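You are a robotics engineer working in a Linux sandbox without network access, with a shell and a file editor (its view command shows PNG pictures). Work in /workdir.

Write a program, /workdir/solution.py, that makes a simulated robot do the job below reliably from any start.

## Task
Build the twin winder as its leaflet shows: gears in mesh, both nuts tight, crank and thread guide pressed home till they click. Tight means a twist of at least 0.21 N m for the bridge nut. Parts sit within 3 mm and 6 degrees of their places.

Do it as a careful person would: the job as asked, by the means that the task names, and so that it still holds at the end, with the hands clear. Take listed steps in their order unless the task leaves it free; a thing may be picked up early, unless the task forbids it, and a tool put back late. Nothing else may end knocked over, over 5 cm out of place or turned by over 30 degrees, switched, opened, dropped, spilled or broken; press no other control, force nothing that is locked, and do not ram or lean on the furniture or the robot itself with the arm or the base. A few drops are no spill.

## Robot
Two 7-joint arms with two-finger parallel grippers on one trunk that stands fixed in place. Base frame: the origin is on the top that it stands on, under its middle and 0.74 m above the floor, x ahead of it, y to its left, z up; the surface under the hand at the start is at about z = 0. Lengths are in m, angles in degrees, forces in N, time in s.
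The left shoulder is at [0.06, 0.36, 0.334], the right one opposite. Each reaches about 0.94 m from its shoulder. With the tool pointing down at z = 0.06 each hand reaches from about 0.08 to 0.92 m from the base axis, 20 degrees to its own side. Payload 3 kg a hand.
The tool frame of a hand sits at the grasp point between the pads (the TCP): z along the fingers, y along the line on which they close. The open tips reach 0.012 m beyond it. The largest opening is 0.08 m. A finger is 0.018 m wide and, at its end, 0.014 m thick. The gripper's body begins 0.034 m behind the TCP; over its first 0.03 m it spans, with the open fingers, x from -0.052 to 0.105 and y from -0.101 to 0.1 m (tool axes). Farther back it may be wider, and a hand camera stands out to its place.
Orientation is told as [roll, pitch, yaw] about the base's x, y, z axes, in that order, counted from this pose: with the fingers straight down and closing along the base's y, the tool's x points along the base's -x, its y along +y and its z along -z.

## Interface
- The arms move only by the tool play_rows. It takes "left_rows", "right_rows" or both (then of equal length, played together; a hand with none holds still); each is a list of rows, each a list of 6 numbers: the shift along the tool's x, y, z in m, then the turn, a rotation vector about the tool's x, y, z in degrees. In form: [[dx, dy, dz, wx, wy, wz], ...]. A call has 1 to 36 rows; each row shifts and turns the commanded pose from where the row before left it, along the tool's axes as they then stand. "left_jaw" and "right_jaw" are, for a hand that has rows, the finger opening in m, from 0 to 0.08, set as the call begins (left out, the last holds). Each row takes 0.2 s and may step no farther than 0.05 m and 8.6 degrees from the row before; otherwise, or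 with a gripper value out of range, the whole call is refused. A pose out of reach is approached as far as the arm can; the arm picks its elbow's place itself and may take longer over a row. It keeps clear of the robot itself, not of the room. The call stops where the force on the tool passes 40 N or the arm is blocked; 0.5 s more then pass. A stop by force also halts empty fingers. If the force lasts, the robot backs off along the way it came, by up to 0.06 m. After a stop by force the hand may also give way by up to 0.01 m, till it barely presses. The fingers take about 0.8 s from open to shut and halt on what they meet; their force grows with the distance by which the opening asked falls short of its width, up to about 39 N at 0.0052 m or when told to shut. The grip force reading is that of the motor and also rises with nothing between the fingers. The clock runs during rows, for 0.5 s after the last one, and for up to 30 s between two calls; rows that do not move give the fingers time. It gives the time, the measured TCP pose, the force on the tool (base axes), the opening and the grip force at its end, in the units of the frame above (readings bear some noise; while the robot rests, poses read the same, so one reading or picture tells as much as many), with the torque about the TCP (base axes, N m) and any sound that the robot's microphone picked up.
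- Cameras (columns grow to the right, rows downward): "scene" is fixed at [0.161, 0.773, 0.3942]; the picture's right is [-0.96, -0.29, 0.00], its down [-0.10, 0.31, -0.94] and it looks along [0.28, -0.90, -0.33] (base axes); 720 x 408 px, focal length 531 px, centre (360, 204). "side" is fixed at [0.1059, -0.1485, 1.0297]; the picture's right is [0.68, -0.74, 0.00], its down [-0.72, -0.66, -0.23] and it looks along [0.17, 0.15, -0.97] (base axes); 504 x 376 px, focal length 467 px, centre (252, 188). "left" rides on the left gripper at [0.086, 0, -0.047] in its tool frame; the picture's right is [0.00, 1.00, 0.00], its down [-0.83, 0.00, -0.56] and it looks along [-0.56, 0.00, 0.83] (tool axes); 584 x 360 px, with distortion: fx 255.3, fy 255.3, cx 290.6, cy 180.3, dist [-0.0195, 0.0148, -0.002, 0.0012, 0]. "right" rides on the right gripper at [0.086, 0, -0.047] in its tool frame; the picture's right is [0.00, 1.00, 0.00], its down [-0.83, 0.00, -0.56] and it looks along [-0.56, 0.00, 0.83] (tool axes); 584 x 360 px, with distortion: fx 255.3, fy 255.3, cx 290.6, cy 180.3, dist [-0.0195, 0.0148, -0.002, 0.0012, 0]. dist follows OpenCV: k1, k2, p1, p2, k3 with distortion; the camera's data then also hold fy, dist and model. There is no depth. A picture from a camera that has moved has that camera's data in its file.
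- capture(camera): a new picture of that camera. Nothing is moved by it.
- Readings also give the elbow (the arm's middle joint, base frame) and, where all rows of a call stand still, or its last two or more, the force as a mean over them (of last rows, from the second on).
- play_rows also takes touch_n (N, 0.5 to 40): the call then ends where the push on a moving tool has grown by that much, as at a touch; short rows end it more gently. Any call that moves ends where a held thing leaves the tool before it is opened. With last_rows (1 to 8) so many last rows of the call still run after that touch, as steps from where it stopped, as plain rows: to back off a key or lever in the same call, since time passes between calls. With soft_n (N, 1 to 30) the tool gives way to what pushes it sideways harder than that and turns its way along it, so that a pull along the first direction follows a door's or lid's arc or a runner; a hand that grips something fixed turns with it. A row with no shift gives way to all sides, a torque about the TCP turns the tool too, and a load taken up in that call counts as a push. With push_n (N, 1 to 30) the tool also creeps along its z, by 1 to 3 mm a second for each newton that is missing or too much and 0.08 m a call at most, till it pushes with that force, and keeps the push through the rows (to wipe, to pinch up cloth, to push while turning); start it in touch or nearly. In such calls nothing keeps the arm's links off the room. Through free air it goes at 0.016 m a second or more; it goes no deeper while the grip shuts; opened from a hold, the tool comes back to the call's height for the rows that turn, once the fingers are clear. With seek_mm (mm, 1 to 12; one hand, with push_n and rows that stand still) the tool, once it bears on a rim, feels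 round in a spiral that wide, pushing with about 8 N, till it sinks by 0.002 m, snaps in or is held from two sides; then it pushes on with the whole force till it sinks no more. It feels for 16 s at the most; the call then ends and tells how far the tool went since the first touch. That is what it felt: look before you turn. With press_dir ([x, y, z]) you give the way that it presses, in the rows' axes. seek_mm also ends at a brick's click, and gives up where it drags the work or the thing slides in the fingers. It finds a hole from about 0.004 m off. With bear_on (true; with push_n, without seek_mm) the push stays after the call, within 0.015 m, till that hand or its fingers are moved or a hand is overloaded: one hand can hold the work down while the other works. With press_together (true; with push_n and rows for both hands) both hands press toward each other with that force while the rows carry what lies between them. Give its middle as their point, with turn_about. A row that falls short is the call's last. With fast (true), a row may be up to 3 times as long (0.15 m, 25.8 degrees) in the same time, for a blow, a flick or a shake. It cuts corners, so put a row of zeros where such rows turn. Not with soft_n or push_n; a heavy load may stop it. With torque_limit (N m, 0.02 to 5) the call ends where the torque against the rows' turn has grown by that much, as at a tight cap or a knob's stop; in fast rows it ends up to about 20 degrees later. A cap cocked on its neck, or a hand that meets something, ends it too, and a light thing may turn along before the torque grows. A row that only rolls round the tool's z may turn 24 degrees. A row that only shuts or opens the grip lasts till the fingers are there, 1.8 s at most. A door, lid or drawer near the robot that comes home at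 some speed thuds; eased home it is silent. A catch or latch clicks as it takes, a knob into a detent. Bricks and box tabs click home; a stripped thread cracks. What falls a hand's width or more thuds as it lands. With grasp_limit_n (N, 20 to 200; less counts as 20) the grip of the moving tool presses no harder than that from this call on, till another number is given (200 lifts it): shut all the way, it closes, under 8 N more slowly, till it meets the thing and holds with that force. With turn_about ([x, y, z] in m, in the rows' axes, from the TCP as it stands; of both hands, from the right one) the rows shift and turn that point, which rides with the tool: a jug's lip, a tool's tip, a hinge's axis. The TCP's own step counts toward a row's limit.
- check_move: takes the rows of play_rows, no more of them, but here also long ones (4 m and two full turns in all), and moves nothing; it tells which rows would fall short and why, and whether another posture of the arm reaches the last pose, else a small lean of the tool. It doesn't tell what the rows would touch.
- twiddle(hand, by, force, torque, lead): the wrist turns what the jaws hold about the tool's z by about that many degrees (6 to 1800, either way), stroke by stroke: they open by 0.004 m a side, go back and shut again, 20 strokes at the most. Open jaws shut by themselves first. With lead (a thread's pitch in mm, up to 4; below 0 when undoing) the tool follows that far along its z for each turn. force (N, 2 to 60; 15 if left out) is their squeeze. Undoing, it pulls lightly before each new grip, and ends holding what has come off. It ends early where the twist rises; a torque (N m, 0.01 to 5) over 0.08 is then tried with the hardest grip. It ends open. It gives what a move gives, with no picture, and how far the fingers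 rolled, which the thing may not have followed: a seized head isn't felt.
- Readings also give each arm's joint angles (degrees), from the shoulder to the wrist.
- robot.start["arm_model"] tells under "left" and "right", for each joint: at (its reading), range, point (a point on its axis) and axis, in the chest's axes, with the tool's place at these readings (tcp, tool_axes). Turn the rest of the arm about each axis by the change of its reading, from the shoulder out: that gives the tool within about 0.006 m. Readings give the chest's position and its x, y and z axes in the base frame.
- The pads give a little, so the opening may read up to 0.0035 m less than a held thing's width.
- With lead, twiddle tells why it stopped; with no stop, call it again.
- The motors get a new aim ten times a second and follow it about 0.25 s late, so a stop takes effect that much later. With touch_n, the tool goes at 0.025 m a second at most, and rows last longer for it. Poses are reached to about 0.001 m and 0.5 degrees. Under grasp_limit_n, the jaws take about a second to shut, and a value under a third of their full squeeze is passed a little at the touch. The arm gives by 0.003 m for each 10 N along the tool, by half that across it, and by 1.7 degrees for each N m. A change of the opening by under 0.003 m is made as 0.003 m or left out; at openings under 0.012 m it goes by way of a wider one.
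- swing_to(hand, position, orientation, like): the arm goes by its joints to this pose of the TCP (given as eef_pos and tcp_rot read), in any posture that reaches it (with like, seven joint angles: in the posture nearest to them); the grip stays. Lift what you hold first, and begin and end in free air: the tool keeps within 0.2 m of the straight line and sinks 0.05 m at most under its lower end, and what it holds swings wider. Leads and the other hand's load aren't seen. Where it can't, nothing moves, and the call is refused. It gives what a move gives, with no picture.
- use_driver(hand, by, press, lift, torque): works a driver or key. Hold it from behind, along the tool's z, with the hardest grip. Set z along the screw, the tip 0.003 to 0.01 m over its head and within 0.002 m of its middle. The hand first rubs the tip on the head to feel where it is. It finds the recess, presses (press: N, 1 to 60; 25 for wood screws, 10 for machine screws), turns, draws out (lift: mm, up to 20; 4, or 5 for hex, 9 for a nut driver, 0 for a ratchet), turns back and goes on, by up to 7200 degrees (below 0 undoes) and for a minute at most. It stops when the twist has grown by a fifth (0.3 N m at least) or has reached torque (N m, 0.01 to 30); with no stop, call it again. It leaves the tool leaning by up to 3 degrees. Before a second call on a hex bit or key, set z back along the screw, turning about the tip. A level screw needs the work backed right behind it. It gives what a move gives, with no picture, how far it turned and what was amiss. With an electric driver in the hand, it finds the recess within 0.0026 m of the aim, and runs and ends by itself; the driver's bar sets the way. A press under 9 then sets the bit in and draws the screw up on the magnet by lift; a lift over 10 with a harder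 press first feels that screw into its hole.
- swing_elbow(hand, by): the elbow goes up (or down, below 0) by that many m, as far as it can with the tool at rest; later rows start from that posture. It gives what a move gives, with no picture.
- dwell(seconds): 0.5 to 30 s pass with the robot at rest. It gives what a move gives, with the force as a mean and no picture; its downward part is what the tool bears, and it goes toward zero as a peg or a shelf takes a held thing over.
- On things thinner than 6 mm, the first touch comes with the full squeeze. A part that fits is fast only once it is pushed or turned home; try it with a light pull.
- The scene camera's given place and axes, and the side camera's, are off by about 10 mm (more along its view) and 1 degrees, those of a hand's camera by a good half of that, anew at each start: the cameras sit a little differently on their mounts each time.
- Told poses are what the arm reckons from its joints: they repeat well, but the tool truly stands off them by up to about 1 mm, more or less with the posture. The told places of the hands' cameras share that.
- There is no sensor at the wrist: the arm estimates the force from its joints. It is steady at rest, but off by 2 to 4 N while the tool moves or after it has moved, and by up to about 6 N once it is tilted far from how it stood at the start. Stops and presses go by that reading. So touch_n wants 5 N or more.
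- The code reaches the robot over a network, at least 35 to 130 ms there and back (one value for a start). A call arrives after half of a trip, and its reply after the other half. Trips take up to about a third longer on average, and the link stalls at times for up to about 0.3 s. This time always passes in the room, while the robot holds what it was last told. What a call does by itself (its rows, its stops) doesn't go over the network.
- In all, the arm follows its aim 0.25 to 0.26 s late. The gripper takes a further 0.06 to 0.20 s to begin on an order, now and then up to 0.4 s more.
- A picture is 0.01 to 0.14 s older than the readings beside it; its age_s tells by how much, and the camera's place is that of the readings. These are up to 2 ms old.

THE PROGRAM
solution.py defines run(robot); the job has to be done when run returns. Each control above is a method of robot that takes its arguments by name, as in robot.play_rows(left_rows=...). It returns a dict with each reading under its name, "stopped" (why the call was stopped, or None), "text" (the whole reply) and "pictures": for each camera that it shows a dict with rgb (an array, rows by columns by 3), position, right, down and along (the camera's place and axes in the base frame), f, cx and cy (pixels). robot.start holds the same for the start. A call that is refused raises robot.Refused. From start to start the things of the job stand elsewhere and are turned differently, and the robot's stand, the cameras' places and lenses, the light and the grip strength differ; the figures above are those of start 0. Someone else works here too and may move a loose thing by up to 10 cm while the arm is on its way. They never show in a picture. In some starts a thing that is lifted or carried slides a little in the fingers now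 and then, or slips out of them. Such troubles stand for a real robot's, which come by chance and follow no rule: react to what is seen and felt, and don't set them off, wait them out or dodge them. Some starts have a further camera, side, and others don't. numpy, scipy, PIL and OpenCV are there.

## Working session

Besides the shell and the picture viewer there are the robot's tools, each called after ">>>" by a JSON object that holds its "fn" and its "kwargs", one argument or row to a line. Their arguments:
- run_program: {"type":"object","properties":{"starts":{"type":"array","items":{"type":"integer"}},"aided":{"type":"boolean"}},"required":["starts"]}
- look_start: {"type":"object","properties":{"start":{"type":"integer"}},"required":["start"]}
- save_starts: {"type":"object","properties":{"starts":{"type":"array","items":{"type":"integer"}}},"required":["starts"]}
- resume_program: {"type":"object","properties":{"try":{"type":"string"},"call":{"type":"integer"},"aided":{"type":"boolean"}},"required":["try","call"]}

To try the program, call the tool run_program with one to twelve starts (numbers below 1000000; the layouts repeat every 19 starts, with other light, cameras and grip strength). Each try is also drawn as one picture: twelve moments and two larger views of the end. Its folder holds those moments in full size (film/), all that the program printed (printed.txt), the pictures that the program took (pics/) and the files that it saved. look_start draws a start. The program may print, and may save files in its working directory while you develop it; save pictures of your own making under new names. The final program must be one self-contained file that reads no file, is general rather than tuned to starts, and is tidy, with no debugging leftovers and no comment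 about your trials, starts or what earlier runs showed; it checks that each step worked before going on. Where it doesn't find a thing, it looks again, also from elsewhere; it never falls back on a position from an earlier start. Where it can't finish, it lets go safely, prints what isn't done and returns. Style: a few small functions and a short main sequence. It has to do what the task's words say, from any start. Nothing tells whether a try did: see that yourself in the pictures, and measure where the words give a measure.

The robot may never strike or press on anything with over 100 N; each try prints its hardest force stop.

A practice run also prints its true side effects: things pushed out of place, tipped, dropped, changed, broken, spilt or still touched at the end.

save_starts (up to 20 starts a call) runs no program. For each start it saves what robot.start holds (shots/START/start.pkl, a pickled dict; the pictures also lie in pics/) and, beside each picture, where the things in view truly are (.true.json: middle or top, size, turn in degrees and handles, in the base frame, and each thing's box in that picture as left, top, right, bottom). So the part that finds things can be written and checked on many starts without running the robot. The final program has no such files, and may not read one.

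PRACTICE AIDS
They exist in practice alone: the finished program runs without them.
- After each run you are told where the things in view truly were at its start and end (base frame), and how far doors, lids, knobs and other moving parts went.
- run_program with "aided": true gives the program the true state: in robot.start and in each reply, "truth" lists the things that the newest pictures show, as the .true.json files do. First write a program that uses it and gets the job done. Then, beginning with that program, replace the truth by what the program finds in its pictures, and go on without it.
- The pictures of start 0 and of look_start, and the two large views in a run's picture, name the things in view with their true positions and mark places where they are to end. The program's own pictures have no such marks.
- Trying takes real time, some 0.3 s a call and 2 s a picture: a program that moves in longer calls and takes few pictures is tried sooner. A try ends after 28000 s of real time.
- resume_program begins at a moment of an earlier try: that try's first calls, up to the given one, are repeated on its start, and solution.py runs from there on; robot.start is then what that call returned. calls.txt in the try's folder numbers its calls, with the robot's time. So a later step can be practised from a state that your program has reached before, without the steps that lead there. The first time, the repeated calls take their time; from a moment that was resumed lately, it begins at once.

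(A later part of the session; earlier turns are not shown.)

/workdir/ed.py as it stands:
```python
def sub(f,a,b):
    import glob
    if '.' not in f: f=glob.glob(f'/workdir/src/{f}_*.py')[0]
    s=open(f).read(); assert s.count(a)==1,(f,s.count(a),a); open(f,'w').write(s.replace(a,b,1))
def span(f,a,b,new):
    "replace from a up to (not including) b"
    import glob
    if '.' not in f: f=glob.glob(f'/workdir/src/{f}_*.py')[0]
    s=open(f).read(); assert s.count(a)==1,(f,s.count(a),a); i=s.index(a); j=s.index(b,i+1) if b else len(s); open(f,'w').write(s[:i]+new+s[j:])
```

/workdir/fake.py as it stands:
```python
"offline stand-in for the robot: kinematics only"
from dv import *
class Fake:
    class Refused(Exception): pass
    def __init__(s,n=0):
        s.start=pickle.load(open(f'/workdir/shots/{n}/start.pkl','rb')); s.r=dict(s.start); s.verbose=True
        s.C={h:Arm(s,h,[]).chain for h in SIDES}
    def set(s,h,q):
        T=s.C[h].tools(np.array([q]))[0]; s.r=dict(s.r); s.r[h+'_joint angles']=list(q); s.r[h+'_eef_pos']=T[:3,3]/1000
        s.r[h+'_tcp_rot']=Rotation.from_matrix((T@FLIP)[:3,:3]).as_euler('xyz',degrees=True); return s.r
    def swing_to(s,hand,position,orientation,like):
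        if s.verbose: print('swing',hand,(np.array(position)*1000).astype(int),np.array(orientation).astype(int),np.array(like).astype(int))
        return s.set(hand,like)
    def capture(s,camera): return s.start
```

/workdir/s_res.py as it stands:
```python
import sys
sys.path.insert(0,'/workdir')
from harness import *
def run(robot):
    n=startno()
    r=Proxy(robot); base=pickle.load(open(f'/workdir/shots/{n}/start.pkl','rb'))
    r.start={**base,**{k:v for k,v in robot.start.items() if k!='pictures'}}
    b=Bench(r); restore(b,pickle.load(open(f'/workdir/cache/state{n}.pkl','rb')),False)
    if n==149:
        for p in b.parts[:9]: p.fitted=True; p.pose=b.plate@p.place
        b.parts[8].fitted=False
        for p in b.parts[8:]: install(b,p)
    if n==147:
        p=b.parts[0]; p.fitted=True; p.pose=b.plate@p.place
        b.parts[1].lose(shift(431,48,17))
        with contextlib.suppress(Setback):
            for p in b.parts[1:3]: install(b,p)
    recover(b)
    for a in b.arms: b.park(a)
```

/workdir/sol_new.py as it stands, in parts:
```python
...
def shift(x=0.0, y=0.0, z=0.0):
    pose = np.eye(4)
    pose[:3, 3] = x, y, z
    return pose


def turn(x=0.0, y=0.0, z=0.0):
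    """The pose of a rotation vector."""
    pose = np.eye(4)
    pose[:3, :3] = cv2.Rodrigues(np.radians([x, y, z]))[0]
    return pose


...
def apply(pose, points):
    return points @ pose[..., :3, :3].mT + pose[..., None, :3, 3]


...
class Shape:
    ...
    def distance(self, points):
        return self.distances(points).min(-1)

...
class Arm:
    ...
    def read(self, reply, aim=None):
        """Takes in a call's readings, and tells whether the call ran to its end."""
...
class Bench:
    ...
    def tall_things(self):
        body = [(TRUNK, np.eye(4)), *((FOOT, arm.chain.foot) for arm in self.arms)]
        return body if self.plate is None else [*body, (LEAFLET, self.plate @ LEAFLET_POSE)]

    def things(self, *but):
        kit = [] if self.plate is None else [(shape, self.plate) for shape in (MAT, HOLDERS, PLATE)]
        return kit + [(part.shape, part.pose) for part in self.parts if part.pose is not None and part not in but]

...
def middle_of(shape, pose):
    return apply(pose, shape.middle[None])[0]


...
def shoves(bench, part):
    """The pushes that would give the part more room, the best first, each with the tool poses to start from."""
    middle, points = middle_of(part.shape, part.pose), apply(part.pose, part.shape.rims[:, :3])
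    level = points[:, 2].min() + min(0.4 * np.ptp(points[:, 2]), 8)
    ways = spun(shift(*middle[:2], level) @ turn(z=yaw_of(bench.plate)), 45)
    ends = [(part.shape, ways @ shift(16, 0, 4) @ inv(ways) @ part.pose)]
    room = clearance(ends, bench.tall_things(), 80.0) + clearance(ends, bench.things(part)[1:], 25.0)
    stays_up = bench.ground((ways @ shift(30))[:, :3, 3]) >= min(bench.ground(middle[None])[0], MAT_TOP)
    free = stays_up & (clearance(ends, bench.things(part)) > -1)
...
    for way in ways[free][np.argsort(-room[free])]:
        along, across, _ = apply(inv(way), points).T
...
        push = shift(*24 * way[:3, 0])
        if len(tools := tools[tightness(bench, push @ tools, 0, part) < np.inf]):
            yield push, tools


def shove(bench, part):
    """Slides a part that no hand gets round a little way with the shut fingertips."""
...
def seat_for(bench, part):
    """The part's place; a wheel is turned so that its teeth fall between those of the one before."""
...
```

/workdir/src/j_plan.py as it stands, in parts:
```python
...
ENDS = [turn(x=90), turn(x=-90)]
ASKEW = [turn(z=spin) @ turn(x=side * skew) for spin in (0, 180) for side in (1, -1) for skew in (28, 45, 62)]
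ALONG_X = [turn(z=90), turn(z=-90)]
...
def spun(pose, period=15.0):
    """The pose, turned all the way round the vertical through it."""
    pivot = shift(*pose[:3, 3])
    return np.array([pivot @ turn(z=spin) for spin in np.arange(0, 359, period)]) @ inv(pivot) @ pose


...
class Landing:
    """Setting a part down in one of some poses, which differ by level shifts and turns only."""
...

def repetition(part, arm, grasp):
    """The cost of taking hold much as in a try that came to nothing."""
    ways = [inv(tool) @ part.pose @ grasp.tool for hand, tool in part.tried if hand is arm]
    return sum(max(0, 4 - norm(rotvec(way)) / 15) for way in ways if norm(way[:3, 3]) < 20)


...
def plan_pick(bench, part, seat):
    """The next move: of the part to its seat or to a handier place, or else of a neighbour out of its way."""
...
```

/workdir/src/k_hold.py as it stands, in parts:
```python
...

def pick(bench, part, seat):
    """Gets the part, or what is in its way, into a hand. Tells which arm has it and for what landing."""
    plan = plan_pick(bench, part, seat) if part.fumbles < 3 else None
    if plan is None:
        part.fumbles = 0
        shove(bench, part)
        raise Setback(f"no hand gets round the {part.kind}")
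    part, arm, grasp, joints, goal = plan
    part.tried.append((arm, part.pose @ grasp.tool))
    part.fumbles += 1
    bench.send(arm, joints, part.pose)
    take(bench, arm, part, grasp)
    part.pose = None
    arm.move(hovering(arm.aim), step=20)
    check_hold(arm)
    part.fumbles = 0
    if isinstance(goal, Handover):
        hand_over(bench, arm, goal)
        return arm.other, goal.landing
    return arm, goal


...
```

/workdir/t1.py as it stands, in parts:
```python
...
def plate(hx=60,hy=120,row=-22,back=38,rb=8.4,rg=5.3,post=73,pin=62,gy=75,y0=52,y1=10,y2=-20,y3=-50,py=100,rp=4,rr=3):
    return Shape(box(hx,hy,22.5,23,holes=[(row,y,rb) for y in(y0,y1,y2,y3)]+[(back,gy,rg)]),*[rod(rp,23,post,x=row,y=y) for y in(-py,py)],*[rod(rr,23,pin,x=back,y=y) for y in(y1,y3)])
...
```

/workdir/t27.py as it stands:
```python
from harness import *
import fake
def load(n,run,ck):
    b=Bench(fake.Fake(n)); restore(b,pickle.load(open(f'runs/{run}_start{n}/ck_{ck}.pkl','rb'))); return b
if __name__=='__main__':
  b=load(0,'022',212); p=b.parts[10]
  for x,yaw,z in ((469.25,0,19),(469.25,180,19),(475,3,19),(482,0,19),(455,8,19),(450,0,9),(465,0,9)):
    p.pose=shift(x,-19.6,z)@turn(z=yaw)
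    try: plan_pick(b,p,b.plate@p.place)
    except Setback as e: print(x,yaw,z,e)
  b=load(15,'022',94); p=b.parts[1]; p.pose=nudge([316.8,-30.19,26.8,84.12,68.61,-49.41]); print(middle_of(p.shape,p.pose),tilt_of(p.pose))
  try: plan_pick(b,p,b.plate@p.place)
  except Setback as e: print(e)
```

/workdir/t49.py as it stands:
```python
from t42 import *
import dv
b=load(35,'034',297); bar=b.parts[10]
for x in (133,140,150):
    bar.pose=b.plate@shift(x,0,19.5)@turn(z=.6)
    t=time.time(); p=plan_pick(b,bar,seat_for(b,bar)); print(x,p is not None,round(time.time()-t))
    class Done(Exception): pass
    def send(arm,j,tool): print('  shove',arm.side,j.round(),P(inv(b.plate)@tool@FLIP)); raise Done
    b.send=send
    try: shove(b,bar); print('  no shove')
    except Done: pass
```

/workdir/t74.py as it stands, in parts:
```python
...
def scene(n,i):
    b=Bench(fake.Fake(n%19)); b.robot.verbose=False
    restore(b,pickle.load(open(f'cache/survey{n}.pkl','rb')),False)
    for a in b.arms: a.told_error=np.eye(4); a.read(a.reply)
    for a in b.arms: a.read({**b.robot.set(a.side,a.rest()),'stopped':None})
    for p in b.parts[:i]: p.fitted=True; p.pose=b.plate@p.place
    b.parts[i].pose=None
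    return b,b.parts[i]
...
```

```bash
cd /workdir && cp sol_061.py solution.py; grep -v "capture\|swing\|posture\|  mat \|on mate" runs/069_start147/log.txt | cut -c1-150
```

```text
found bush [425.2   54.41  17.14  35.54  84.22 -35.89] 0.81890624968988
plan bush [425.  54.  17.] 89 mat 0 17.3 right slant 0 0 at [-8.  0.  9.] 35 [ 48  13   0 126   0  40  49]
    #15 t319.3 w41 play_ r {'right_jaw': 0.0355} [431.2  47.6  62.5] F [1.6, 1.0, -0.1] gap 36.0 
  locate 0.75 [ 0.78  0.35 -0.74] [-0.86  0.72  0.  ]
    #17 t321.8 w44 play_ r {'touch_n': 9} [432.4  47.7  24. ] F [2.4, 2.1, -0.5] gap 36.0 
    #18 t323.1 w50 play_ r {'right_jaw': 0.0} [432.   48.6  23.8] F [3.0, 3.8, -0.5] gap 21.8 
    #19 t325.2 w56 play_ r  [432.3  46.6 174.1] F [1.2, 1.1, -1.2] gap 21.8 
    #21 t331.4 w64 play_ r  [333.4 294.1  69.3] F [1.5, 1.1, -1.0] gap 21.8 
    #22 t335.6 w71 play_ r {'touch_n': 5} [333.  294.9  23.8] F [0.1, 1.1, 0.2] gap 21.8 STOP 17: touch
    #23 t337.0 w73 play_ r {'right_jaw': 0.0285} [333.  294.   23.7] F [1.1, 0.3, -0.8] gap 28.9 
    #24 t339.1 w75 play_ r  [333.2 292.3 175. ] F [2.3, 0.9, -1.9] gap 28.9 
  now [332.74 302.67  16.88  59.92  73.11 -62.6 ]
    #45 t388.1 w126 play_ l {'left_jaw': 0.032} [ 294.4 -174.3   75.5] F [-1.2, -0.2, 0.9] gap 31.8 
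  locate 0.76 [-0.7  -0.02  0.01] [-0.  0. -0.]
    #47 t390.4 w128 play_ l {'touch_n': 9} [ 295.4 -183.7   39.1] F [-0.2, -0.9, 0.2] gap 31.8 
    #48 t391.9 w133 play_ l {'left_jaw': 0.0} [ 295.  -184.1   38.6] F [-1.0, -0.9, 0.1] gap 17.2 
    #49 t393.9 w136 play_ l  [ 295.1 -183.   175.3] F [-0.3, -1.9, 0.9] gap 17.2 
    #51 t398.7 w141 play_ l  [236.2 152.2  80.4] F [-0.8, -0.1, 0.4] gap 0.0 
    #52 t402.7 w143 play_ l {'touch_n': 5} [236.5 152.6  29.9] F [-0.4, 0.0, -0.2] gap 0.0 
    #53 t403.8 w144 play_ l {'left_jaw': 0.025} [236.5 152.6  29.8] F [-0.3, 0.0, -0.1] gap 25.0 
    #54 t405.9 w146 play_ l  [256.  129.9 174. ] F [-1.2, 1.0, -1.3] gap 25.0 
  now [ 174.06  192.92    7.79 -100.87   33.86  109.29]
=== skew bush 28
    #75 t449.4 w186 play_ r {'right_jaw': 0.0355} [337.5 290.2  62.3] F [0.2, 1.7, 0.2] gap 35.9 
  locate 0.82 [-0.35  0.21 -0.74] [-1.91 -0.35 -0.  ]
    #77 t452.4 w189 play_ r {'touch_n': 9} [334.3 293.4  23.6] F [1.3, 1.6, -0.2] gap 35.9 
    #78 t453.9 w193 play_ r {'right_jaw': 0.0} [334.3 293.4  23.6] F [1.3, 1.6, -0.3] gap 14.8 
    #79 t455.3 w196 play_ r {'right_jaw': 0.0355} [334.4 293.4  23.5] F [1.3, 1.6, -0.2] gap 35.8 
SETBACK the fingers did not close on the bush
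    #80 t457.4 w198 play_ r  [338.6 289.7 173.9] F [2.6, 1.2, -0.2] gap 35.8 
found bush [339.97 290.38  17.52 -99.04  44.92  96.45] 0.8373489240425088
  now [339.97 290.38  17.52 -99.04  44.92  96.45]
=== skew bush 45
=== skew bush 62
    #95 t486.2 w225 play_ r {'right_jaw': 0.0355} [336.6 306.5  60.8] F [1.7, 0.2, 0.0] gap 35.8 
  locate 0.74 [-0.22 -0.01 -0.27] [-1.16 -2.52  0.02]
    #97 t488.6 w227 play_ r {'touch_n': 9} [334.1 297.1  24.4] F [2.1, 0.4, -0.4] gap 35.8 
    #98 t490.0 w231 play_ r {'right_jaw': 0.0} [334.  297.1  24.3] F [2.0, 0.4, -0.4] gap 21.4 
    #99 t492.0 w235 play_ r  [334.  297.2 162.8] F [1.7, 1.2, -0.9] gap 0.0 heard: thud | STOP 8: the held thing left the tool
SETBACK the bush has slipped
    #100 t493.4 w235 play_ r  [339.1 309.  216.2] F [1.7, 0.4, -1.4] gap 0.0 
found bush [ 339.57  292.58   17.26 -103.16   38.53  103.72] 0.824673277402058
  now [ 339.57  292.58   17.26 -103.16   38.53  103.72]
=== skew bush 35
    #116 t521.5 w262 play_ r {'right_jaw': 0.0355} [334.8 286.9  61.6] F [-0.6, 1.2, -0.7] gap 36.0 
  locate 0.8 [-0.16 -0.37 -1.31] [0.15 1.27 0.  ]
    #118 t523.9 w265 play_ r {'touch_n': 9} [332.1 296.2  23.9] F [0.8, 1.4, -0.9] gap 36.0 
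    #119 t525.4 w269 play_ r {'right_jaw': 0.0} [332.2 296.2  24. ] F [0.8, 1.5, -0.6] gap 20.9 
    #120 t527.6 w273 play_ r  [332.8 295.9 174.5] F [0.5, 0.3, -0.4] gap 20.9 
    #122 t532.3 w278 play_ r  [332.3 293.8  70.1] F [0.9, 3.2, -1.6] gap 20.9 
    #123 t536.4 w284 play_ r {'touch_n': 5} [331.8 293.7  24.5] F [1.8, 1.0, 0.8] gap 20.9 STOP 17: touch
    #124 t537.3 w287 play_ r {'right_jaw': 0.0285} [331.9 293.7  24.4] F [2.0, 1.1, 0.6] gap 28.9 
    #125 t539.4 w288 play_ r  [322.1 283.1 174.5] F [1.2, 0.6, -0.7] gap 28.9 
  now [330.35 285.66  17.16 -62.2   73.81  61.94]
=== skew bush 55
    #141 t565.6 w312 play_ r {'right_jaw': 0.0355} [331.6 294.1  62.5] F [1.4, 1.2, -1.0] gap 35.9 
  locate 0.79 [-0.94 -0.24 -1.36] [ 1.89 -2.07 -0.  ]
    #143 t567.8 w314 play_ r {'touch_n': 9} [331.1 293.6  23.2] F [1.5, 0.6, 0.1] gap 35.9 
    #144 t569.4 w318 play_ r {'right_jaw': 0.0} [331.1 293.6  23.4] F [1.7, 0.7, 0.2] gap 21.7 
    #145 t571.5 w321 play_ r  [329.9 293.2 174.3] F [1.4, 1.6, -3.0] gap 21.7 
    #148 t579.1 w330 play_ r  [333.6 294.1  69.4] F [0.7, 0.4, -1.2] gap 21.7 
    #149 t583.1 w337 play_ r {'touch_n': 5} [333.4 294.6  23.4] F [0.9, 1.4, 1.8] gap 21.6 STOP 17: touch
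    #150 t584.6 w339 play_ r {'right_jaw': 0.0285} [333.4 294.5  23.3] F [1.1, 1.3, 1.4] gap 28.6 
    #151 t586.7 w341 play_ r  [334.2 294.3 174.8] F [1.5, 1.1, -1.2] gap 28.6 
  now [336.47 285.84  17.15 -83.85  57.09  83.44]
=== skew spacer 28
=== skew spacer 45
=== skew spacer 62
=== skew spacer 35
=== skew spacer 55
```

```bash
cd /workdir && python3 - <<'E'
from ed import *
sub('j','for skew in (28, 45, 62)]','for skew in (30, 43, 55)]')
E
cp s_res.py solution.py
```

```text
(no output)
```

>>> {"fn": "resume_program", "kwargs": {
  "try": "062_start149",
  "call": 264
}}

```text
start 149: the program ran to its end; ended at 1511 s after 373 calls; force stops 0; side effects: none; picture: runs/070_start149/film.png
truly, at the start (base frame, m): brass bush middle [0.205, 0.062, 0.018], turned 127.0 degrees; brass bush middle [0.328, 0.096, 0.018], turned -95.0 degrees; brass bush middle [0.438, 0.104, 0.018], turned 124.0 degrees; brass bush middle [0.37, 0.094, 0.018], turned 167.0 degrees; big gear middle [0.144, 0.233, 0.049], turned 134.0 degrees; spindle gear middle [0.198, -0.066, 0.042], turned 54.0 degrees; idler gear middle [0.107, 0.023, 0.025], turned -171.0 degrees; spindle gear middle [0.423, 0.182, 0.042], turned -116.0 degrees; bridge bar middle [0.415, -0.07, 0.023], turned -90.0 degrees; spacer tube middle [0.142, -0.246, 0.025], turned 20.0 degrees; red thread bobbin middle [0.245, -0.3, 0.016], turned -90.0 degrees; red thread reel middle [0.282, -0.427, 0.033], turned 58.0 degrees; spacer tube middle [0.286, -0.227, 0.025], turned 138.0 degrees; green thread bobbin middle [0.192, -0.194, 0.016], turned -118.0 degrees; green thread reel middle [0.222, -0.462, 0.015], turned 2.0 degrees; bridge nut middle [0.334, -0.234, 0.016], turned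 -143.0 degrees
truly, at the end (base frame, m): big gear middle [0.268, -0.019, 0.059], turned -132.0 degrees; spindle gear middle [0.268, -0.119, 0.052], turned -1.0 degrees; idler gear middle [0.268, -0.089, 0.044], turned 140.0 degrees; spindle gear middle [0.268, -0.059, 0.052], turned 180.0 degrees; bridge bar middle [0.268, -0.07, 0.061], turned -90.0 degrees; spacer tube middle [0.267, 0.031, 0.041], turned 80.0 degrees; red thread bobbin middle [0.268, -0.059, 0.074], turned 29.0 degrees; red thread reel middle [0.328, -0.06, 0.049], turned -92.0 degrees; spacer tube middle [0.267, -0.169, 0.041], turned 139.0 degrees; green thread bobbin middle [0.268, -0.119, 0.074], turned -41.0 degrees; green thread reel middle [0.328, -0.119, 0.049], turned -28.0 degrees; bridge nut middle [0.267, 0.031, 0.072], turned -118.0 degrees; bridge nut middle [0.267, -0.169, 0.072], turned 150.0 degrees; crank middle [0.268, -0.035, 0.103], turned -89.0 degrees; thread guide middle [0.327, 0.006, 0.042], turned -43.0 degrees; green shorts middle [0.323, 0.473, 0.029], its own corners (two of the hem, then the upper outer ends) [[0.275, 0.482, 0.001], [0.281, 0.37, 0.001], [0.396, 0.351, 0.005], [0.421, 0.489, 0.003]], the middle of its top edge [0.347, 0.392, 0.001], 19% lying open
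Setback: the spacer is not home.
```

```bash
cd /workdir && ./mk; grep "beside\|SETBACK\|CHECKPOINT\|^plan\|found\|on mate" runs/070_start149/log.txt | cut -c1-150
```

```text
1782 lines; over 120 columns: 0
  beside 0.27 0.58 [15.  3.  0.]
SETBACK the spacer is not home
on mate 0.32 [-0.12 -0.07  9.01] 6
found spacer [282.2   31.14  24.3    0.     0.    -0.01] 0.8092956900959037
plan spacer [282.  31.  24.] 0 seat 0 1.3 left slant 0 0 at [ 0.  0. 30.] 32 [ 55  -9   0 156   0  32 -86]
  beside 0.48 0.73 [-1.5  0.   0. ]
== CHECKPOINT 36 spacer
plan spacer [ 286. -227.    9.] 0 seat 0 0.8 left slant 0 0 at [-0.  0. 30.] 32 [ 68  24   0 109   0  46  18]
  beside 0.75 0.75 [0. 0. 0.]
== CHECKPOINT 56 spacer
plan bar [415. -71.  19.] 0 seat 0 4.9 left slant 12 12 at [ -1. -20.  13.] 46 [ 61  13  -8 128 -16  31 -22]
== CHECKPOINT 71 bar
plan nut [ 334. -235.    9.] 0 seat 0 1.1 left slant 0 0 at [-0.  0. 16.] 43 [ 65  28   0 102   0  48 -15]
== CHECKPOINT 108 nut
plan nut [ 402. -254.    9.] 0 seat 0 1.0 left slant 0 0 at [-0.  0. 16.] 43 [60 36  0 89  0 54 39]
== CHECKPOINT 143 nut
plan guide [ 460. -407.   13.] 79 air 0 4.4 right slant 10 90 at [-8.  1. 18.] 24 [  -9   -5    3  149    1   46 -176]
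== CHECKPOINT 179 guide
plan red reel [ 282. -428.    9.] 0 seat 0 4.1 left slant 15 14 at [ 0.  1. 41.] 45 [  41   66   56   65  -53   57 -179]
  beside 0.64 0.64 [0. 0. 0.]
== CHECKPOINT 203 red reel
plan green reel [ 222. -487.   17.] 89 air 0 6.0 right slant 45 135 at [-2. -1.  8.] 45 [-43 -15 -17 162  18  73  19]
  beside 0.6 0.6 [0. 0. 0.]
== CHECKPOINT 242 green reel
plan red bobbin [ 245. -301.    9.] 0 seat 0 1.3 left slant 0 0 at [ 0.  0. 14.] 39 [ 57  35  19  93 -14  53 -80]
  beside 0.55 0.6 [-1.5  1.5  0. ]
== CHECKPOINT 262 red bobbin
plan green bobbin [ 191. -195.    9.] 0 seat 0 0.9 left slant 0 0 at [ 0.  0. 14.] 39 [ 76  15   0 122   0  41 -37]
  beside 0.61 0.61 [0. 0. 0.]
== CHECKPOINT 282 green bobbin
plan crank [ 448. -324.   20.] 92 mat 0 18.1 left slant 18 18 at [-3.  5.  5.] 18 [ 29  59  53  74 -67  63  65]
plan crank [ 263. -288.   19.] 87 mat 0 16.0 left slant 4 4 at [-1.  6.  6.] 25 [ 56  35  18  91 -11  58  49]
plan crank [ 259. -248.   19.] 88 air 0 5.7 left slant 12 90 at [31.  8. 14.] 41 [  57   41   17   81   -7   70 -164]
    #360 swing_to REFUSED it found no way there; nothing moved
== CHECKPOINT 370 crank
```

```bash
cd /workdir && export OMP_NUM_THREADS=1 OPENBLAS_NUM_THREADS=1; time (python3 smoke.py 76 77 78 79 80 81 82 83 84 > /tmp/l1.txt 2>&1 & python3 smoke.py 85 86 87 88 89 90 91 92 93 94 > /tmp/l2.txt 2>&1; wait); cat /tmp/l1.txt /tmp/l2.txt | cut -c1-160; python3 t49.py 2>&1 | tail -12 | cut -c1-200; diff sol_061.py solution.py
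```

```text
## 76
plan spindle gear [182. 214.  19.] 104 air 0 4.6 right slant 30 134 at [-5.  1. 12.] 40 [ 65  24   5 109  29  60  51]
plan guide [ 335. -324.   14.] 83 air 0 5.2 left slant 14 97 at [-8. -0. 17.] 24 [ 37  58  53  72 -59  77 -60]
plan green reel [ 313. -436.   17.] 89 air 0 5.7 right slant 37 127 at [-2. -0.  8.] 45 [-51 -17  16 163  36  66  25]
plan green bobbin [ 188. -314.    8.] 33 mat 0 19.6 left slant 33 33 at [-5. -2. 17.] 39 [  52   28   25  112   36   27 -118]
plan crank [ 459. -318.   19.] 90 air 0 6.2 right slant 4 90 at [31.  8. 13.] 41 [   0   -2    1  147    3   39 -165]
117 swings
## 77
plan guide [ 437. -452.    7.] 72 air 0 4.7 right slant 10 82 at [-8.  1.  3.] 24 [ -14   -7   -2  153   12   41 -133]
plan crank [ 411. -361.   19.] 89 air 0 6.0 right slant 4 89 at [31.  8. 14.] 41 [  0  -9   2 155  -4  38 -26]
105 swings
## 78
plan guide [ 460. -366.   13.] 79 air 0 4.4 right slant 2 82 at [-8. -0. 18.] 24 [  0  -7   0 155   2  29 -21]
plan green bobbin [ 186. -281.    7.] 31 seat 0 9.8 left slant 22 45 at [-3. -1. 15.] 32 [  61   22   16  119   22   22 -101]
plan crank [ 430. -367.   19.] 89 air 0 7.8 right slant 3 90 at [30.  8. 14.] 41 [ -6 -18   5 164   0  36 -36]
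92 swings
## 79
plan guide [ 485. -294.   14.] 83 air 0 4.2 left slant 6 90 at [-8.  2. 18.] 24 [  45   57   19   55  -10   71 -101]
plan green reel [ 274. -440.   17.] 88 air 0 6.3 right slant 46 135 at [-2. -0.  8.] 45 [-29 -16 -17 163  26  70  24]
plan crank [ 404. -364.   20.] 92 air 0 5.5 left slant 13 90 at [31.  8. 13.] 41 [ 41  45  27  82 -20  44  -1]
96 swings
## 80
plan guide [ 311. -357.   18.] 87 air 0 6.6 left slant 5 82 at [-5. -3. 18.] 24 [ 38  64  55  62 -44  74 -84]
plan green bobbin [ 179. -316.   17.] 147 mat 0 22.5 left slant 29 29 at [-9.  1. -2.] 39 [ 28  46  51 100  -7  43 -95]
plan crank [ 543. -298.   10.] 93 air 0 9.0 right slant 22 89 at [30. -8. 13.] 41 [  14    1   -6  145   45   26 -104]
99 swings
## 81
plan spacer [ 164. -453.    9.] 0 seat 0 14.8 right slant 45 45 at [ 1. -2. 34.] 32 [  69   38 -116  165   31   88 -198]
plan guide [ 442. -518.    4.] 78 air 0 4.8 right slant 11 89 at [-7.  3. 18.] 24 [-20  -5   0 150 -16  39 -55]
plan green reel [ 273. -492.   17.] 91 air 0 6.9 right slant 15 90 at [-6.  1. 10.] 45 [-84 -47  63 166  40  63  37]
plan crank [ 359. -471.   19.] 88 air 0 9.6 right slant 24 112 at [13.  9. 10.] 61 [ -21  -15  -10  160   19   53 -154]
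115 swings
## 82
plan spindle gear [500. 229.  20.] 108 air 0 3.4 right slant 3 105 at [ 5. -1.  1.] 22 [  51   45    0   73    2   63 -132]
plan red reel [ 311. -389.   17.] 90 air 0 4.9 left slant 14 105 at [-6.  0.  9.] 45 [  34   64   57   71  -53   56 -180]
plan crank [ 517. -267.    9.] 85 air 0 5.5 right slant 4 90 at [32.  3. 14.] 41 [  8  -1   0 146   4  38 -56]
114 swings
## 83
plan spacer [ 150. -240.   10.] 90 mat 0 16.4 left slant 23 23 at [-8. -0. 28.] 32 [ 70  26   2 104  24  58  55]
plan spacer [ 223. -151.   18.] 90 air 0 3.5 left slant 6 97 at [-6. -0.  5.] 32 [ 73   9  -1 134  -2  29  11]
plan guide [ 463. -262.   13.] 80 air 0 4.0 left slant 1 82 at [-8.  0. 18.] 24 [ 44  47  19  72 -15  60 -35]
plan crank [ 379. -342.   14.] 113 air 0 9.0 left slant 6 112 at [14.  7.  8.] 61 [ 43  66  48  51 -50  80  23]
107 swings
## 84
plan guide [ 499. -398.    5.] 66 air 0 6.4 right slant 21 82 at [-8.  0. 19.] 17 [ -19   -1    8  146   31   43 -165]
plan crank [ 433. -313.   20.] 93 air 0 11.0 left slant 19 112 at [13.  9.  9.] 61 [ 58  42   6  81 -28  50  93]
86 swings
## 85
plan guide [ 379. -378.   15.] 83 air 0 5.0 right slant 21 105 at [-8. -0. 17.] 24 [   0  -14   -8  158   12   53 -153]
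82 swings
## 86
plan guide [ 476. -348.   14.] 82 air 0 4.4 right slant 0 82 at [-8. -0. 18.] 24 [   2   -8    0  155    0   32 -142]
plan crank [ 428. -336.   19.] 91 air 0 7.2 right slant 18 89 at [31.  8. 13.] 41 [ -8 -15   0 162  30  38  58]
93 swings
## 87
plan big gear [120. 128.   0.] 0 mat 0 17.7 right slant 7 7 at [ 0.  0. 52.] 22 [  0  47  83 131 -49  58 -88]
plan bush [132. 222.   9.] 89 mat 0 25.1 right slant 16 16 at [-16.  -4.   9.] 32 [  9  46  73 126 -67  40  30]
plan bush [320. 239.  17.] 89 air 0 5.4 right slant 0 90 at [-6. -0.  0.] 30 [ 66  28   0 103   0  48 -74]
plan guide [ 381. -380.   15.] 83 air 0 5.2 left slant 21 105 at [-8.  1. 17.] 24 [ 30  63  54  72 -53  47   5]
plan red reel [ 274. -447.   16.] 91 air 0 8.0 right slant 17 82 at [-8.  1. 10.] 45 [-76 -46  59 167  42  69  36]
plan crank [ 390. -356.   19.] 89 mat 0 16.8 left slant 2 2 at [-0.  6.  6.] 25 [  39   65   51   57  -49   74 -139]
plan crank [ 260. -246.   19.] 89 air 0 5.5 left slant 10 90 at [31.  8. 14.] 41 [  57   39   17   84   -8   67 -161]
141 swings
## 88
plan guide [ 416. -318.   14.] 83 air 0 4.3 left slant 14 97 at [-8.  0. 17.] 24 [ 44  54  25  62  -7  67 -94]
plan red reel [ 288. -399.   17.] 90 air 0 8.1 right slant 16 82 at [-6.  1. 10.] 38 [-63 -45  57 167  41  68  40]
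plan crank [ 383. -395.   14.] 115 air 0 9.7 right slant 7 112 at [14.  7.  8.] 61 [-62 -36  62 163  56  47  11]
87 swings
## 89
plan bush [ 26. 156.  -0.] 0 seat 0 11.1 right slant 37 37 at [ 2. -0. 25.] 30 [ 64  11  17 132  48  48  53]
plan spindle gear [453. 279.  18.] 104 air 0 3.9 left slant 6 97 at [-6. -1.  2.] 22 [   8   -4    3  149    1   41 -173]
plan guide [ 312. -255.   14.] 81 air 0 7.9 left slant 6 75 at [-9. -0.  3.] 24 [65 31  0 96  7 54 64]
plan red reel [ 203. -348.   17.] 90 air 0 8.8 left slant 24 90 at [-7.  4. 24.] 62 [ 39  65  57  66 -28  71 -87]
plan crank [ 392. -244.   19.] 87 air 0 5.5 left slant 11 90 at [31.  8. 14.] 41 [  49   51   16   62   -8   77 -162]
120 swings
## 90
plan idler gear [163. 180.  28.] 121 air 0 4.4 right slant 28 150 at [-1.  1. 16.] 52 [ 65  17   6 120  31  55  52]
plan crank [ 496. -291.   19.] 93 air 0 8.8 right slant 4 89 at [28.  7. 13.] 41 [  2   0   3 144   7  31  -8]
99 swings
## 91
plan guide [ 495. -371.   14.] 93 air 0 5.1 right slant 18 82 at [-8. -2. 17.] 24 [  0   8   0 130   0  59 -53]
plan green reel [ 283. -451.   15.] 88 air 0 6.0 right slant 38 127 at [-2. -0.  8.] 45 [-56 -19  13 164  32  68  22]
plan crank [ 481. -257.   20.] 91 air 0 5.4 left slant 11 89 at [31.  8. 13.] 41 [ 50  43  13  79 -24  60 -73]
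89 swings
## 92
plan guide [ 460. -408.   13.] 78 air 0 4.4 right slant 11 90 at [-8. -0. 18.] 24 [  -9   -5    2  148    1   47 -175]
plan crank [ 448. -323.   20.] 93 mat 0 18.0 left slant 17 17 at [-3.  5.  5.] 18 [ 29  60  53  73 -66  63  63]
plan crank [ 262. -284.   28.] 93 mat 0 15.7 left slant 3 3 at [-1.  3.  6.] 25 [  70   30    0   99    4   49 -140]
plan crank [ 275. -261.   28.] 93 air 0 12.7 left slant 6 89 at [28.  8. 13.] 41 [ 61  32  16  96 -18  54 -32]
116 swings
## 93
plan guide [ 310. -267.   14.] 82 air 0 4.8 left slant 0 82 at [-8. -0. 18.] 17 [67 33  0 94  0 52 60]
plan green reel [ 207. -395.   16.] 89 air 0 8.2 left slant 22 90 at [-8. -1. 24.] 62 [ 39  65  57  65 -30  72 -86]
plan crank [ 455. -221.   18.] 90 air 0 5.0 left slant 8 90 at [31.  8. 13.] 41 [ 62  30  -3 100  -7  45  74]
116 swings
## 94
plan guide [ 409. -399.   14.] 83 mat 0 16.2 right slant 1 1 at [-3. -1. 52.] 32 [  0 -11   0 158  -1  33 -51]
plan guide [249. 171.  14.] 83 air 0 3.6 right slant 1 82 at [-8. -2. 18.] 24 [ 70  17   0 119   0  43   2]
plan red reel [ 310. -549.   17.] 88 air 0 4.3 right slant 23 112 at [-3. -1.  9.] 45 [-36 -12  -7 156  14  55  25]
plan crank [ 436. -427.   19.] 88 air 0 5.6 right slant 5 89 at [31.  8. 14.] 41 [ -6  -6   0 151  -8  36 -46]
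128 swings
Traceback (most recent call last):
  File "/workdir/t49.py", line 3, in <module>
    b=load(35,'034',297); bar=b.parts[10]
  File "/workdir/t42.py", line 4, in load
    r=types.SimpleNamespace(start=pickle.load(open(f'cache/start{s}.pkl','rb')),n=0); b=Bench(r); restore(b,pickle.load(open(f'runs/{run}_start{s}/ck_{ck}.pkl','rb'))); return b
                                                                                        ~~~~~^^^
  File "<string>", line 769, in __init__
KeyError: 'pictures'
295c295
<         self.fitted, self.tried = False, []
---
>         self.fitted, self.tried, self.fumbles = False, [], 0
1098a1099
> ASKEW = [turn(z=spin) @ turn(x=side * skew) for spin in (0, 180) for side in (1, -1) for skew in (30, 43, 55)]
1116a1118,1119
> # A tube that lies askew in a narrow place can be shifted in a scant grip across its corners.
> CORNER_HOLDS = {"bush": [(0, 0, 9, 21.5, ASKEW)], "spacer": [(0, 0, 16, 34, ASKEW), (0, 0, 16, 30, ASKEW)]}
1172c1175
<     ways = turn(z=np.degrees(np.arctan2(up[1], up[0])) * (ways is ROUND)) @ ways
---
>     ways = turn(z=np.degrees(np.arctan2(up[1], up[0])) * (ways is ROUND or ways is ASKEW)) @ ways
1187c1190
<     for rank, hold in enumerate(HOLDS[part.kind]):
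---
>     for rank, hold in enumerate(HOLDS[part.kind] + CORNER_HOLDS.get(part.kind, []) * (offsets is SCANT)):
1207c1210
<         return slant * max(4, 2.5 * slant) + 1.5 * min(grasp.rank, 2) ** 2 if self.on_seat else slant + 14
---
>         return slant * max(4, 2.5 * slant) + 1.5 * min(grasp.rank, 2) ** 2 if self.on_seat else slant + 12
1297,1300c1300,1305
<         room = np.min([shape.distance(apply(inv(at), spots)) for shape, at in bench.things(part)[1:]], 0)
<         spot = spots[np.argmax(np.minimum(room, 70) - abs(spots[:, 1]) / 50 - abs(spots[:, 0] - 330) / 8)]
<         poses = spun(shift(*spot[:2])) @ resting
<         yield Landing(bench, part, poses, 8.0 * (norm((poses - pose)[:, :3, 2:] * [100, 1], axis=(1, 2)) < 70))
---
>         room, hand_room = (np.min([shape.distance(apply(inv(at), spots)) for shape, at in standing], 0)
>                            for standing in (bench.things(part)[1:], bench.tall_things()))
>         flaws = np.maximum(70 - room, 0) + np.maximum(150 - hand_room, 0) / 3 + abs(spots[:, 1]) / 50
>         poses = spun(shift(*spots[flaws.argmin(), :2])) @ resting
>         futile = norm((poses - pose)[:, :3, 2:] * [100, 1], axis=(1, 2)) < 70
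>         yield Landing(bench, part, poses, flaws.min() / 8 + 8.0 * futile)
1373c1378,1382
<     if clearance(hand_at(tool[None], grasp.opening), bench.things(part) + arm.other.hand())[0] < -1.5:
---
>     opening = grasp.opening
>     if clearance(hand_at(tool[None], opening)[1:], bench.things(part)[1:])[0] < 2:
>         opening -= 3.2
>         arm.move(arm.aim, jaw=opening)
>     if clearance(hand_at(tool[None], opening), bench.things(part) + arm.other.hand())[0] < -1.5:
1421,1422c1430,1434
<     cost, grasp, giving, taking = handover.plan(giver, Grasp(inv(giver.in_hand), giver.grasp.width))
<     if cost == np.inf:
---
>     for hold in (Grasp(inv(giver.in_hand), giver.grasp.width), giver.grasp):
>         cost, grasp, giving, taking = handover.plan(giver, hold)
>         if cost < np.inf and norm((giver.in_hand @ hold.tool)[:3, 3]) < 2.5:
>             break
>     else:
1468,1469c1480,1481
< def shove(bench, part):
<     """Slides a part that no hand gets round a little way, to where there is more room."""
---
> def shoves(bench, part):
>     """The pushes that would give the part more room, the best first, each with the tool poses to start from."""
1471c1483,1484
<     ways = spun(shift(*middle[:2], points[:, 2].min() + 15) @ turn(z=yaw_of(bench.plate)), 90)
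---
>     level = points[:, 2].min() + min(0.4 * np.ptp(points[:, 2]), 8)
>     ways = spun(shift(*middle[:2], level) @ turn(z=yaw_of(bench.plate)), 45)
1473,1476c1486,1500
<     room = clearance(ends, bench.tall_things(), 80.0) + 20 * clearance(ends, bench.things(part), 2.0)
<     for way in ways[np.argsort(-room)[:3]]:
<         behind = way @ shift(apply(inv(way), points)[:, 0].min() - 13)
<         tools = np.vstack([behind @ turn(y=lean) @ spun(FLIP, 180) for lean in (0, 12, 24)])
---
>     room = clearance(ends, bench.tall_things(), 80.0) + clearance(ends, bench.things(part)[1:], 25.0)
>     stays_up = bench.ground((ways @ shift(30))[:, :3, 3]) >= min(bench.ground(middle[None])[0], MAT_TOP)
>     free = stays_up & (clearance(ends, bench.things(part)) > -1)
>     hands = np.vstack([spun(turn(y=lean), 90) for lean in (0, -15, 15, -30, 30)]) @ FLIP @ shift(z=-12)
>     for way in ways[free][np.argsort(-room[free])]:
>         along, across, _ = apply(inv(way), points).T
>         tools = np.vstack([way @ shift(along[abs(across) < 20].min() - 19, aside) @ hands for aside in (0, -4, 4)])
>         push = shift(*24 * way[:3, 0])
>         if len(tools := tools[tightness(bench, push @ tools, 0, part) < np.inf]):
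>             yield push, tools
> 
> 
> def shove(bench, part):
>     """Slides a part that no hand gets round a little way with the shut fingertips."""
>     for push, tools in shoves(bench, part):
1478,1479c1502,1503
<             arm, tool = come_over(bench, tools, part.shape.size / 2)
<             arm.move(tool, shift(*20 * way[:3, 0]) @ tool, step=3, touch_n=9)
---
>             arm, tool = come_over(bench, tools, 0)
>             arm.move(tool, push @ tool, step=3, touch_n=9)
1487c1511
<     plan = plan_pick(bench, part, seat)
---
>     plan = plan_pick(bench, part, seat) if part.fumbles < 3 else None
1488a1513
>         part.fumbles = 0
1492a1518
>     part.fumbles += 1
1497a1524
>     part.fumbles = 0
1574,1575c1601,1602
<     """Puts the load on its mate, aiming a little aside after each miss."""
<     part, seat = arm.load, carry(bench, arm, landing)
---
>     """Puts the load on its mate, aiming a little aside after each miss. Gives up if it loses track of the hold."""
>     part, seat, holds = arm.load, carry(bench, arm, landing), []
1586a1614,1616
>         holds.append(inv(arm.in_hand)[:2, 3])
>         if norm(holds[-1] - holds[0]) > 4.5:
>             break
1650a1681,1688
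> 
> def stands_beside(bench, part, seat):
>     """Whether the part is seen next to its pin, where it would be just as high as on it."""
>     views, screens = [bench.view(min(bench.arms, key=Arm.parked))], bench.things(part)
>     pose = best_shift(part.shape, seat, views, 1.5 * flat_grid(16), screens)
>     here, there = (likeness(part.shape, guess, views, screens) for guess in (seat, pose))
>     return norm((pose - seat)[:2, 3]) > 8 and there > max(here + 0.1, 0.3)
> 
1687a1726,1734
> def drive_home(bench, part, seat):
>     """Tightens or presses a part that is on its mate, as its kind needs. Tells whether it is home."""
>     if not part.fit.press:
>         return is_seen_home(bench, part, seat)
>     if part.kind == "nut":
>         return tighten(bench, seat) and press(bench, part, seat)
>     return press(bench, part, seat) and not (part.fit.gap and stands_beside(bench, part, seat))
> 
> 
1700,1701c1747
<     tight = part.kind != "nut" or tighten(bench, seat)
<     if tight and (press(bench, part, seat) if part.fit.press else is_seen_home(bench, part, seat)):
---
>     if drive_home(bench, part, seat):
1710c1756
<     for _ in range(12):
---
>     for _ in range(20):
real	6m8.300s
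user	9m45.160s
sys	0m32.269s
```

```bash
cd /workdir && python3 - <<'E'
from ed import *
sub('k','''    middle, points = middle_of(part.shape, part.pose), apply(part.pose, part.shape.rims[:, :3])
    level''','''    middle, points = middle_of(part.shape, part.pose), apply(part.pose, part.shape.points[:3].T)
    level''')
E
cat > t80.py <<'E'
from t74 import *
b,bar=scene(76,10)
for x in (133,140,150):
    bar.pose=b.plate@shift(x,0,19.5)@turn(z=.6)
    t=time.time(); p=plan_pick(b,bar,seat_for(b,bar)); print(x,p is not None,round(time.time()-t))
    class Done(Exception): pass
    def send(arm,j,tool): print('  shove',arm.side,j.round(),P(inv(b.plate)@tool@FLIP),sys._getframe(2).f_locals['push'][:3,3]); raise Done
    b.send=send
    try: shove(b,bar); print('  no shove')
    except Done: pass
E
cat > t81.py <<'E'
"after a mat landing: is the next plan direct?"
from t74 import *
import collections
def variant(k):
    def mat_landings(bench, part, pose):
        resting = shift(*-middle_of(part.shape, pose)[:2], MAT_TOP - apply(pose, part.shape.rims[:, :3])[:, 2].min()) @ pose
        for side in (1, -1):
            spots = apply(bench.plate, np.mgrid[-110:100:15, :320:15, 22:23].reshape(3, -1).T * [1, side, 1])
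            room, hand_room = (np.min([shape.distance(apply(inv(at), spots)) for shape, at in standing], 0)
                               for standing in (bench.things(part)[1:], bench.tall_things()))
            flaws = np.maximum(70 - room, 0) + abs(spots[:, 1]) / 50 + [abs(spots[:, 0] - 330) / 8, np.maximum(150 - hand_room, 0) / 3,np.maximum(200 - hand_room, 0) / 3+abs(spots[:, 0] - 330) / 10][k]
            yield spots[flaws.argmin(), :2].round(),flaws.min().round(),room[flaws.argmin()].round()
    return mat_landings
for n,i in ((92,18),(87,18),(83,8),(76,17),(80,17),(94,13),(87,1),(77,1),(78,5),(79,9),(81,12)):
    b,p=scene(n,i); print(n,p.kind,b.plate[:2,3].round())
    for k in range(3): print('   ',k,*(x for l in variant(k)(b,p,np.eye(4)) for x in l))
E
python3 t80.py; python3 t81.py
```

```text
133 False 19
  shove left [ 38.  15.   3. 129. -59.  23. -87.] [162.2   -4.    33.09  -0.     0.     0.  ] [-24.    -0.03   0.  ]
140 False 19
  shove left [ 37.  15.   3. 128. -59.  23. -87.] [169.2   -4.    33.09  -0.     0.     0.  ] [-24.    -0.03   0.  ]
150 False 19
  shove left [50. 31. -0. 98.  0. 51. 50.] [ 154.   -133.15   34.7    -0.     -0.     -0.  ] [-0.03 24.    0.  ]
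92 crank [290. -71.]
    0 [328. 245.] 21.0 54.0 [ 242. -281.] 17.0 82.0
    1 [298. 244.] 21.0 54.0 [ 257. -266.] 20.0 67.0
    2 [269. 109.] 32.0 49.0 [ 302. -251.] 38.0 52.0
87 crank [290. -70.]
    0 [328. 245.] 21.0 54.0 [ 241. -280.] 17.0 82.0
    1 [298. 245.] 21.0 54.0 [ 256. -265.] 20.0 67.0
    2 [269. 110.] 32.0 49.0 [ 301. -250.] 39.0 52.0
83 spacer [340.  30.]
    0 [334. 345.] 23.0 54.0 [ 230. -165.] 25.0 61.0
    1 [230.  30.] 21.0 50.0 [ 230. -165.] 13.0 61.0
    2 [319. 210.] 29.0 49.0 [ 245. -150.] 31.0 58.0
76 green bobbin [340. -20.]
    0 [335. 295.] 22.0 54.0 [ 290. -230.] 10.0 82.0
    1 [230.  -5.] 20.0 50.0 [ 290. -230.] 5.0 82.0
    2 [305. 160.] 27.0 49.0 [ 305. -215.] 16.0 67.0
80 green bobbin [340. -20.]
    0 [334. 295.] 22.0 54.0 [ 290. -230.] 10.0 82.0
    1 [230.  -5.] 20.0 50.0 [ 290. -230.] 5.0 82.0
    2 [305. 160.] 27.0 49.0 [ 305. -215.] 16.0 67.0
94 guide [ 340. -120.]
    0 [334. 195.] 20.0 54.0 [ 231. -405.] 20.0 72.0
    1 [259. 195.] 20.0 54.0 [ 351. -300.] 24.0 52.0
    2 [319. 195.] 23.0 54.0 [ 336. -300.] 32.0 52.0
87 bush [290. -70.]
    0 [313. 245.] 25.0 52.0 [ 346. -235.] 33.0 43.0
    1 [224. 110.] 23.0 49.0 [180. -70.] 33.0 50.0
    2 [269. 110.] 32.0 49.0 [ 316. -385.] 53.0 44.0
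77 bush [290. -70.]
    0 [330. 110.] 23.0 49.0 [ 180. -340.] 32.0 64.0
    1 [300. 110.] 23.0 49.0 [ 330. -385.] 40.0 44.0
    2 [270. 110.] 31.0 49.0 [ 330. -385.] 56.0 44.0
78 idler gear [340. -20.]
    0 [319. 295.] 23.0 54.0 [ 320. -305.] 29.0 48.0
    1 [304. 295.] 22.0 54.0 [ 320. -305.] 28.0 48.0
    2 [304. 160.] 27.0 49.0 [ 320. -305.] 41.0 48.0
79 spacer [340. -20.]
    0 [335. 295.] 23.0 54.0 [ 230. -215.] 25.0 62.0
    1 [230.  -5.] 20.0 50.0 [ 245. -200.] 18.0 59.0
    2 [305. 160.] 27.0 49.0 [ 320. -200.] 39.0 38.0
81 nut [ 290. -120.]
    0 [329. 195.] 20.0 54.0 [ 361. -300.] 22.0 58.0
    1 [254. 195.] 20.0 54.0 [ 316. -300.] 25.0 52.0
    2 [270.  60.] 30.0 49.0 [ 316. -300.] 43.0 52.0
```

```bash
cd /workdir && python3 - <<'E'
from ed import *
span('j','''        room, hand_room = (np.min(''','''

def repetition''','''        room, hand_room = (np.min([shape.distance(apply(inv(at), spots)) for shape, at in standing], 0)
                           for standing in (bench.things(part)[1:], bench.tall_things()))
        best = np.argmax(np.minimum(room, 70) - abs(spots[:, 1]) / 50 - abs(spots[:, 0] - 330) / 8)
        poses = spun(shift(*spots[best, :2])) @ resting
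        futile = norm((poses - pose)[:, :3, 2:] * [100, 1], axis=(1, 2)) < 70
        yield Landing(bench, part, poses, 8.0 * futile + max(0, 130 - hand_room[best]) / 15)
''')
sub('j','else slant + 12','else slant + 14')
E
cat > t80.py <<'E'
from t74 import *
b,bar=scene(76,10)
src=open('src_061/k_hold.py').read(); old={**vars(dv)}; exec(src[src.index('def shove'):src.index('def pick')],old)
class Done(Exception): pass
def send(arm,j,tool): print('  shove',arm.side,j.round(),P(inv(b.plate)@tool@FLIP)); raise Done
b.send=send
for x,z in ((140,19.5),(144,19.5),(147,19.5),(150,19.5),(155,19.5),(160,12)):
    print(x)
    for f in (old['shove'],shove):
        bar.pose=b.plate@shift(x,0,z)@turn(z=.6)
        try: f(b,bar); print('  no shove')
        except Done: pass
E
python3 t80.py
```

```text
140
  shove left [ 47.  16.  -6. 125. -12.  30.  52.] [170.18   0.    34.5    0.   -12.    -0.  ]
  shove left [ 37.  15.   3. 128. -59.  23. -87.] [169.2   -4.    33.09  -0.     0.     0.  ]
144
  shove left [ 47.  17.  -6. 125. -12.  30.  51.] [174.18   0.    34.5    0.   -12.    -0.  ]
  shove left [ 37.  16.   3. 128. -59.  23. -88.] [173.2   -4.    33.09  -0.     0.     0.  ]
147
  no shove
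  shove left [50. 31. -0. 98.  0. 51. 50.] [ 151.   -133.15   34.7    -0.     -0.     -0.  ]
150
  no shove
  shove left [50. 31. -0. 98.  0. 51. 50.] [ 154.   -133.15   34.7    -0.     -0.     -0.  ]
155
  no shove
  shove left [50. 32. -0. 97.  0. 51. 49.] [ 159.   -133.15   34.7    -0.     -0.     -0.  ]
160
  shove left [ 43.  14.  -0. 125.   0.  41.  43.] [129.82  -0.    27.     0.    -0.     0.  ]
  shove left [ 44.  14.  -0. 125.   0.  41.  44.] [124.8  -4.   27.2   0.   -0.    0. ]
```

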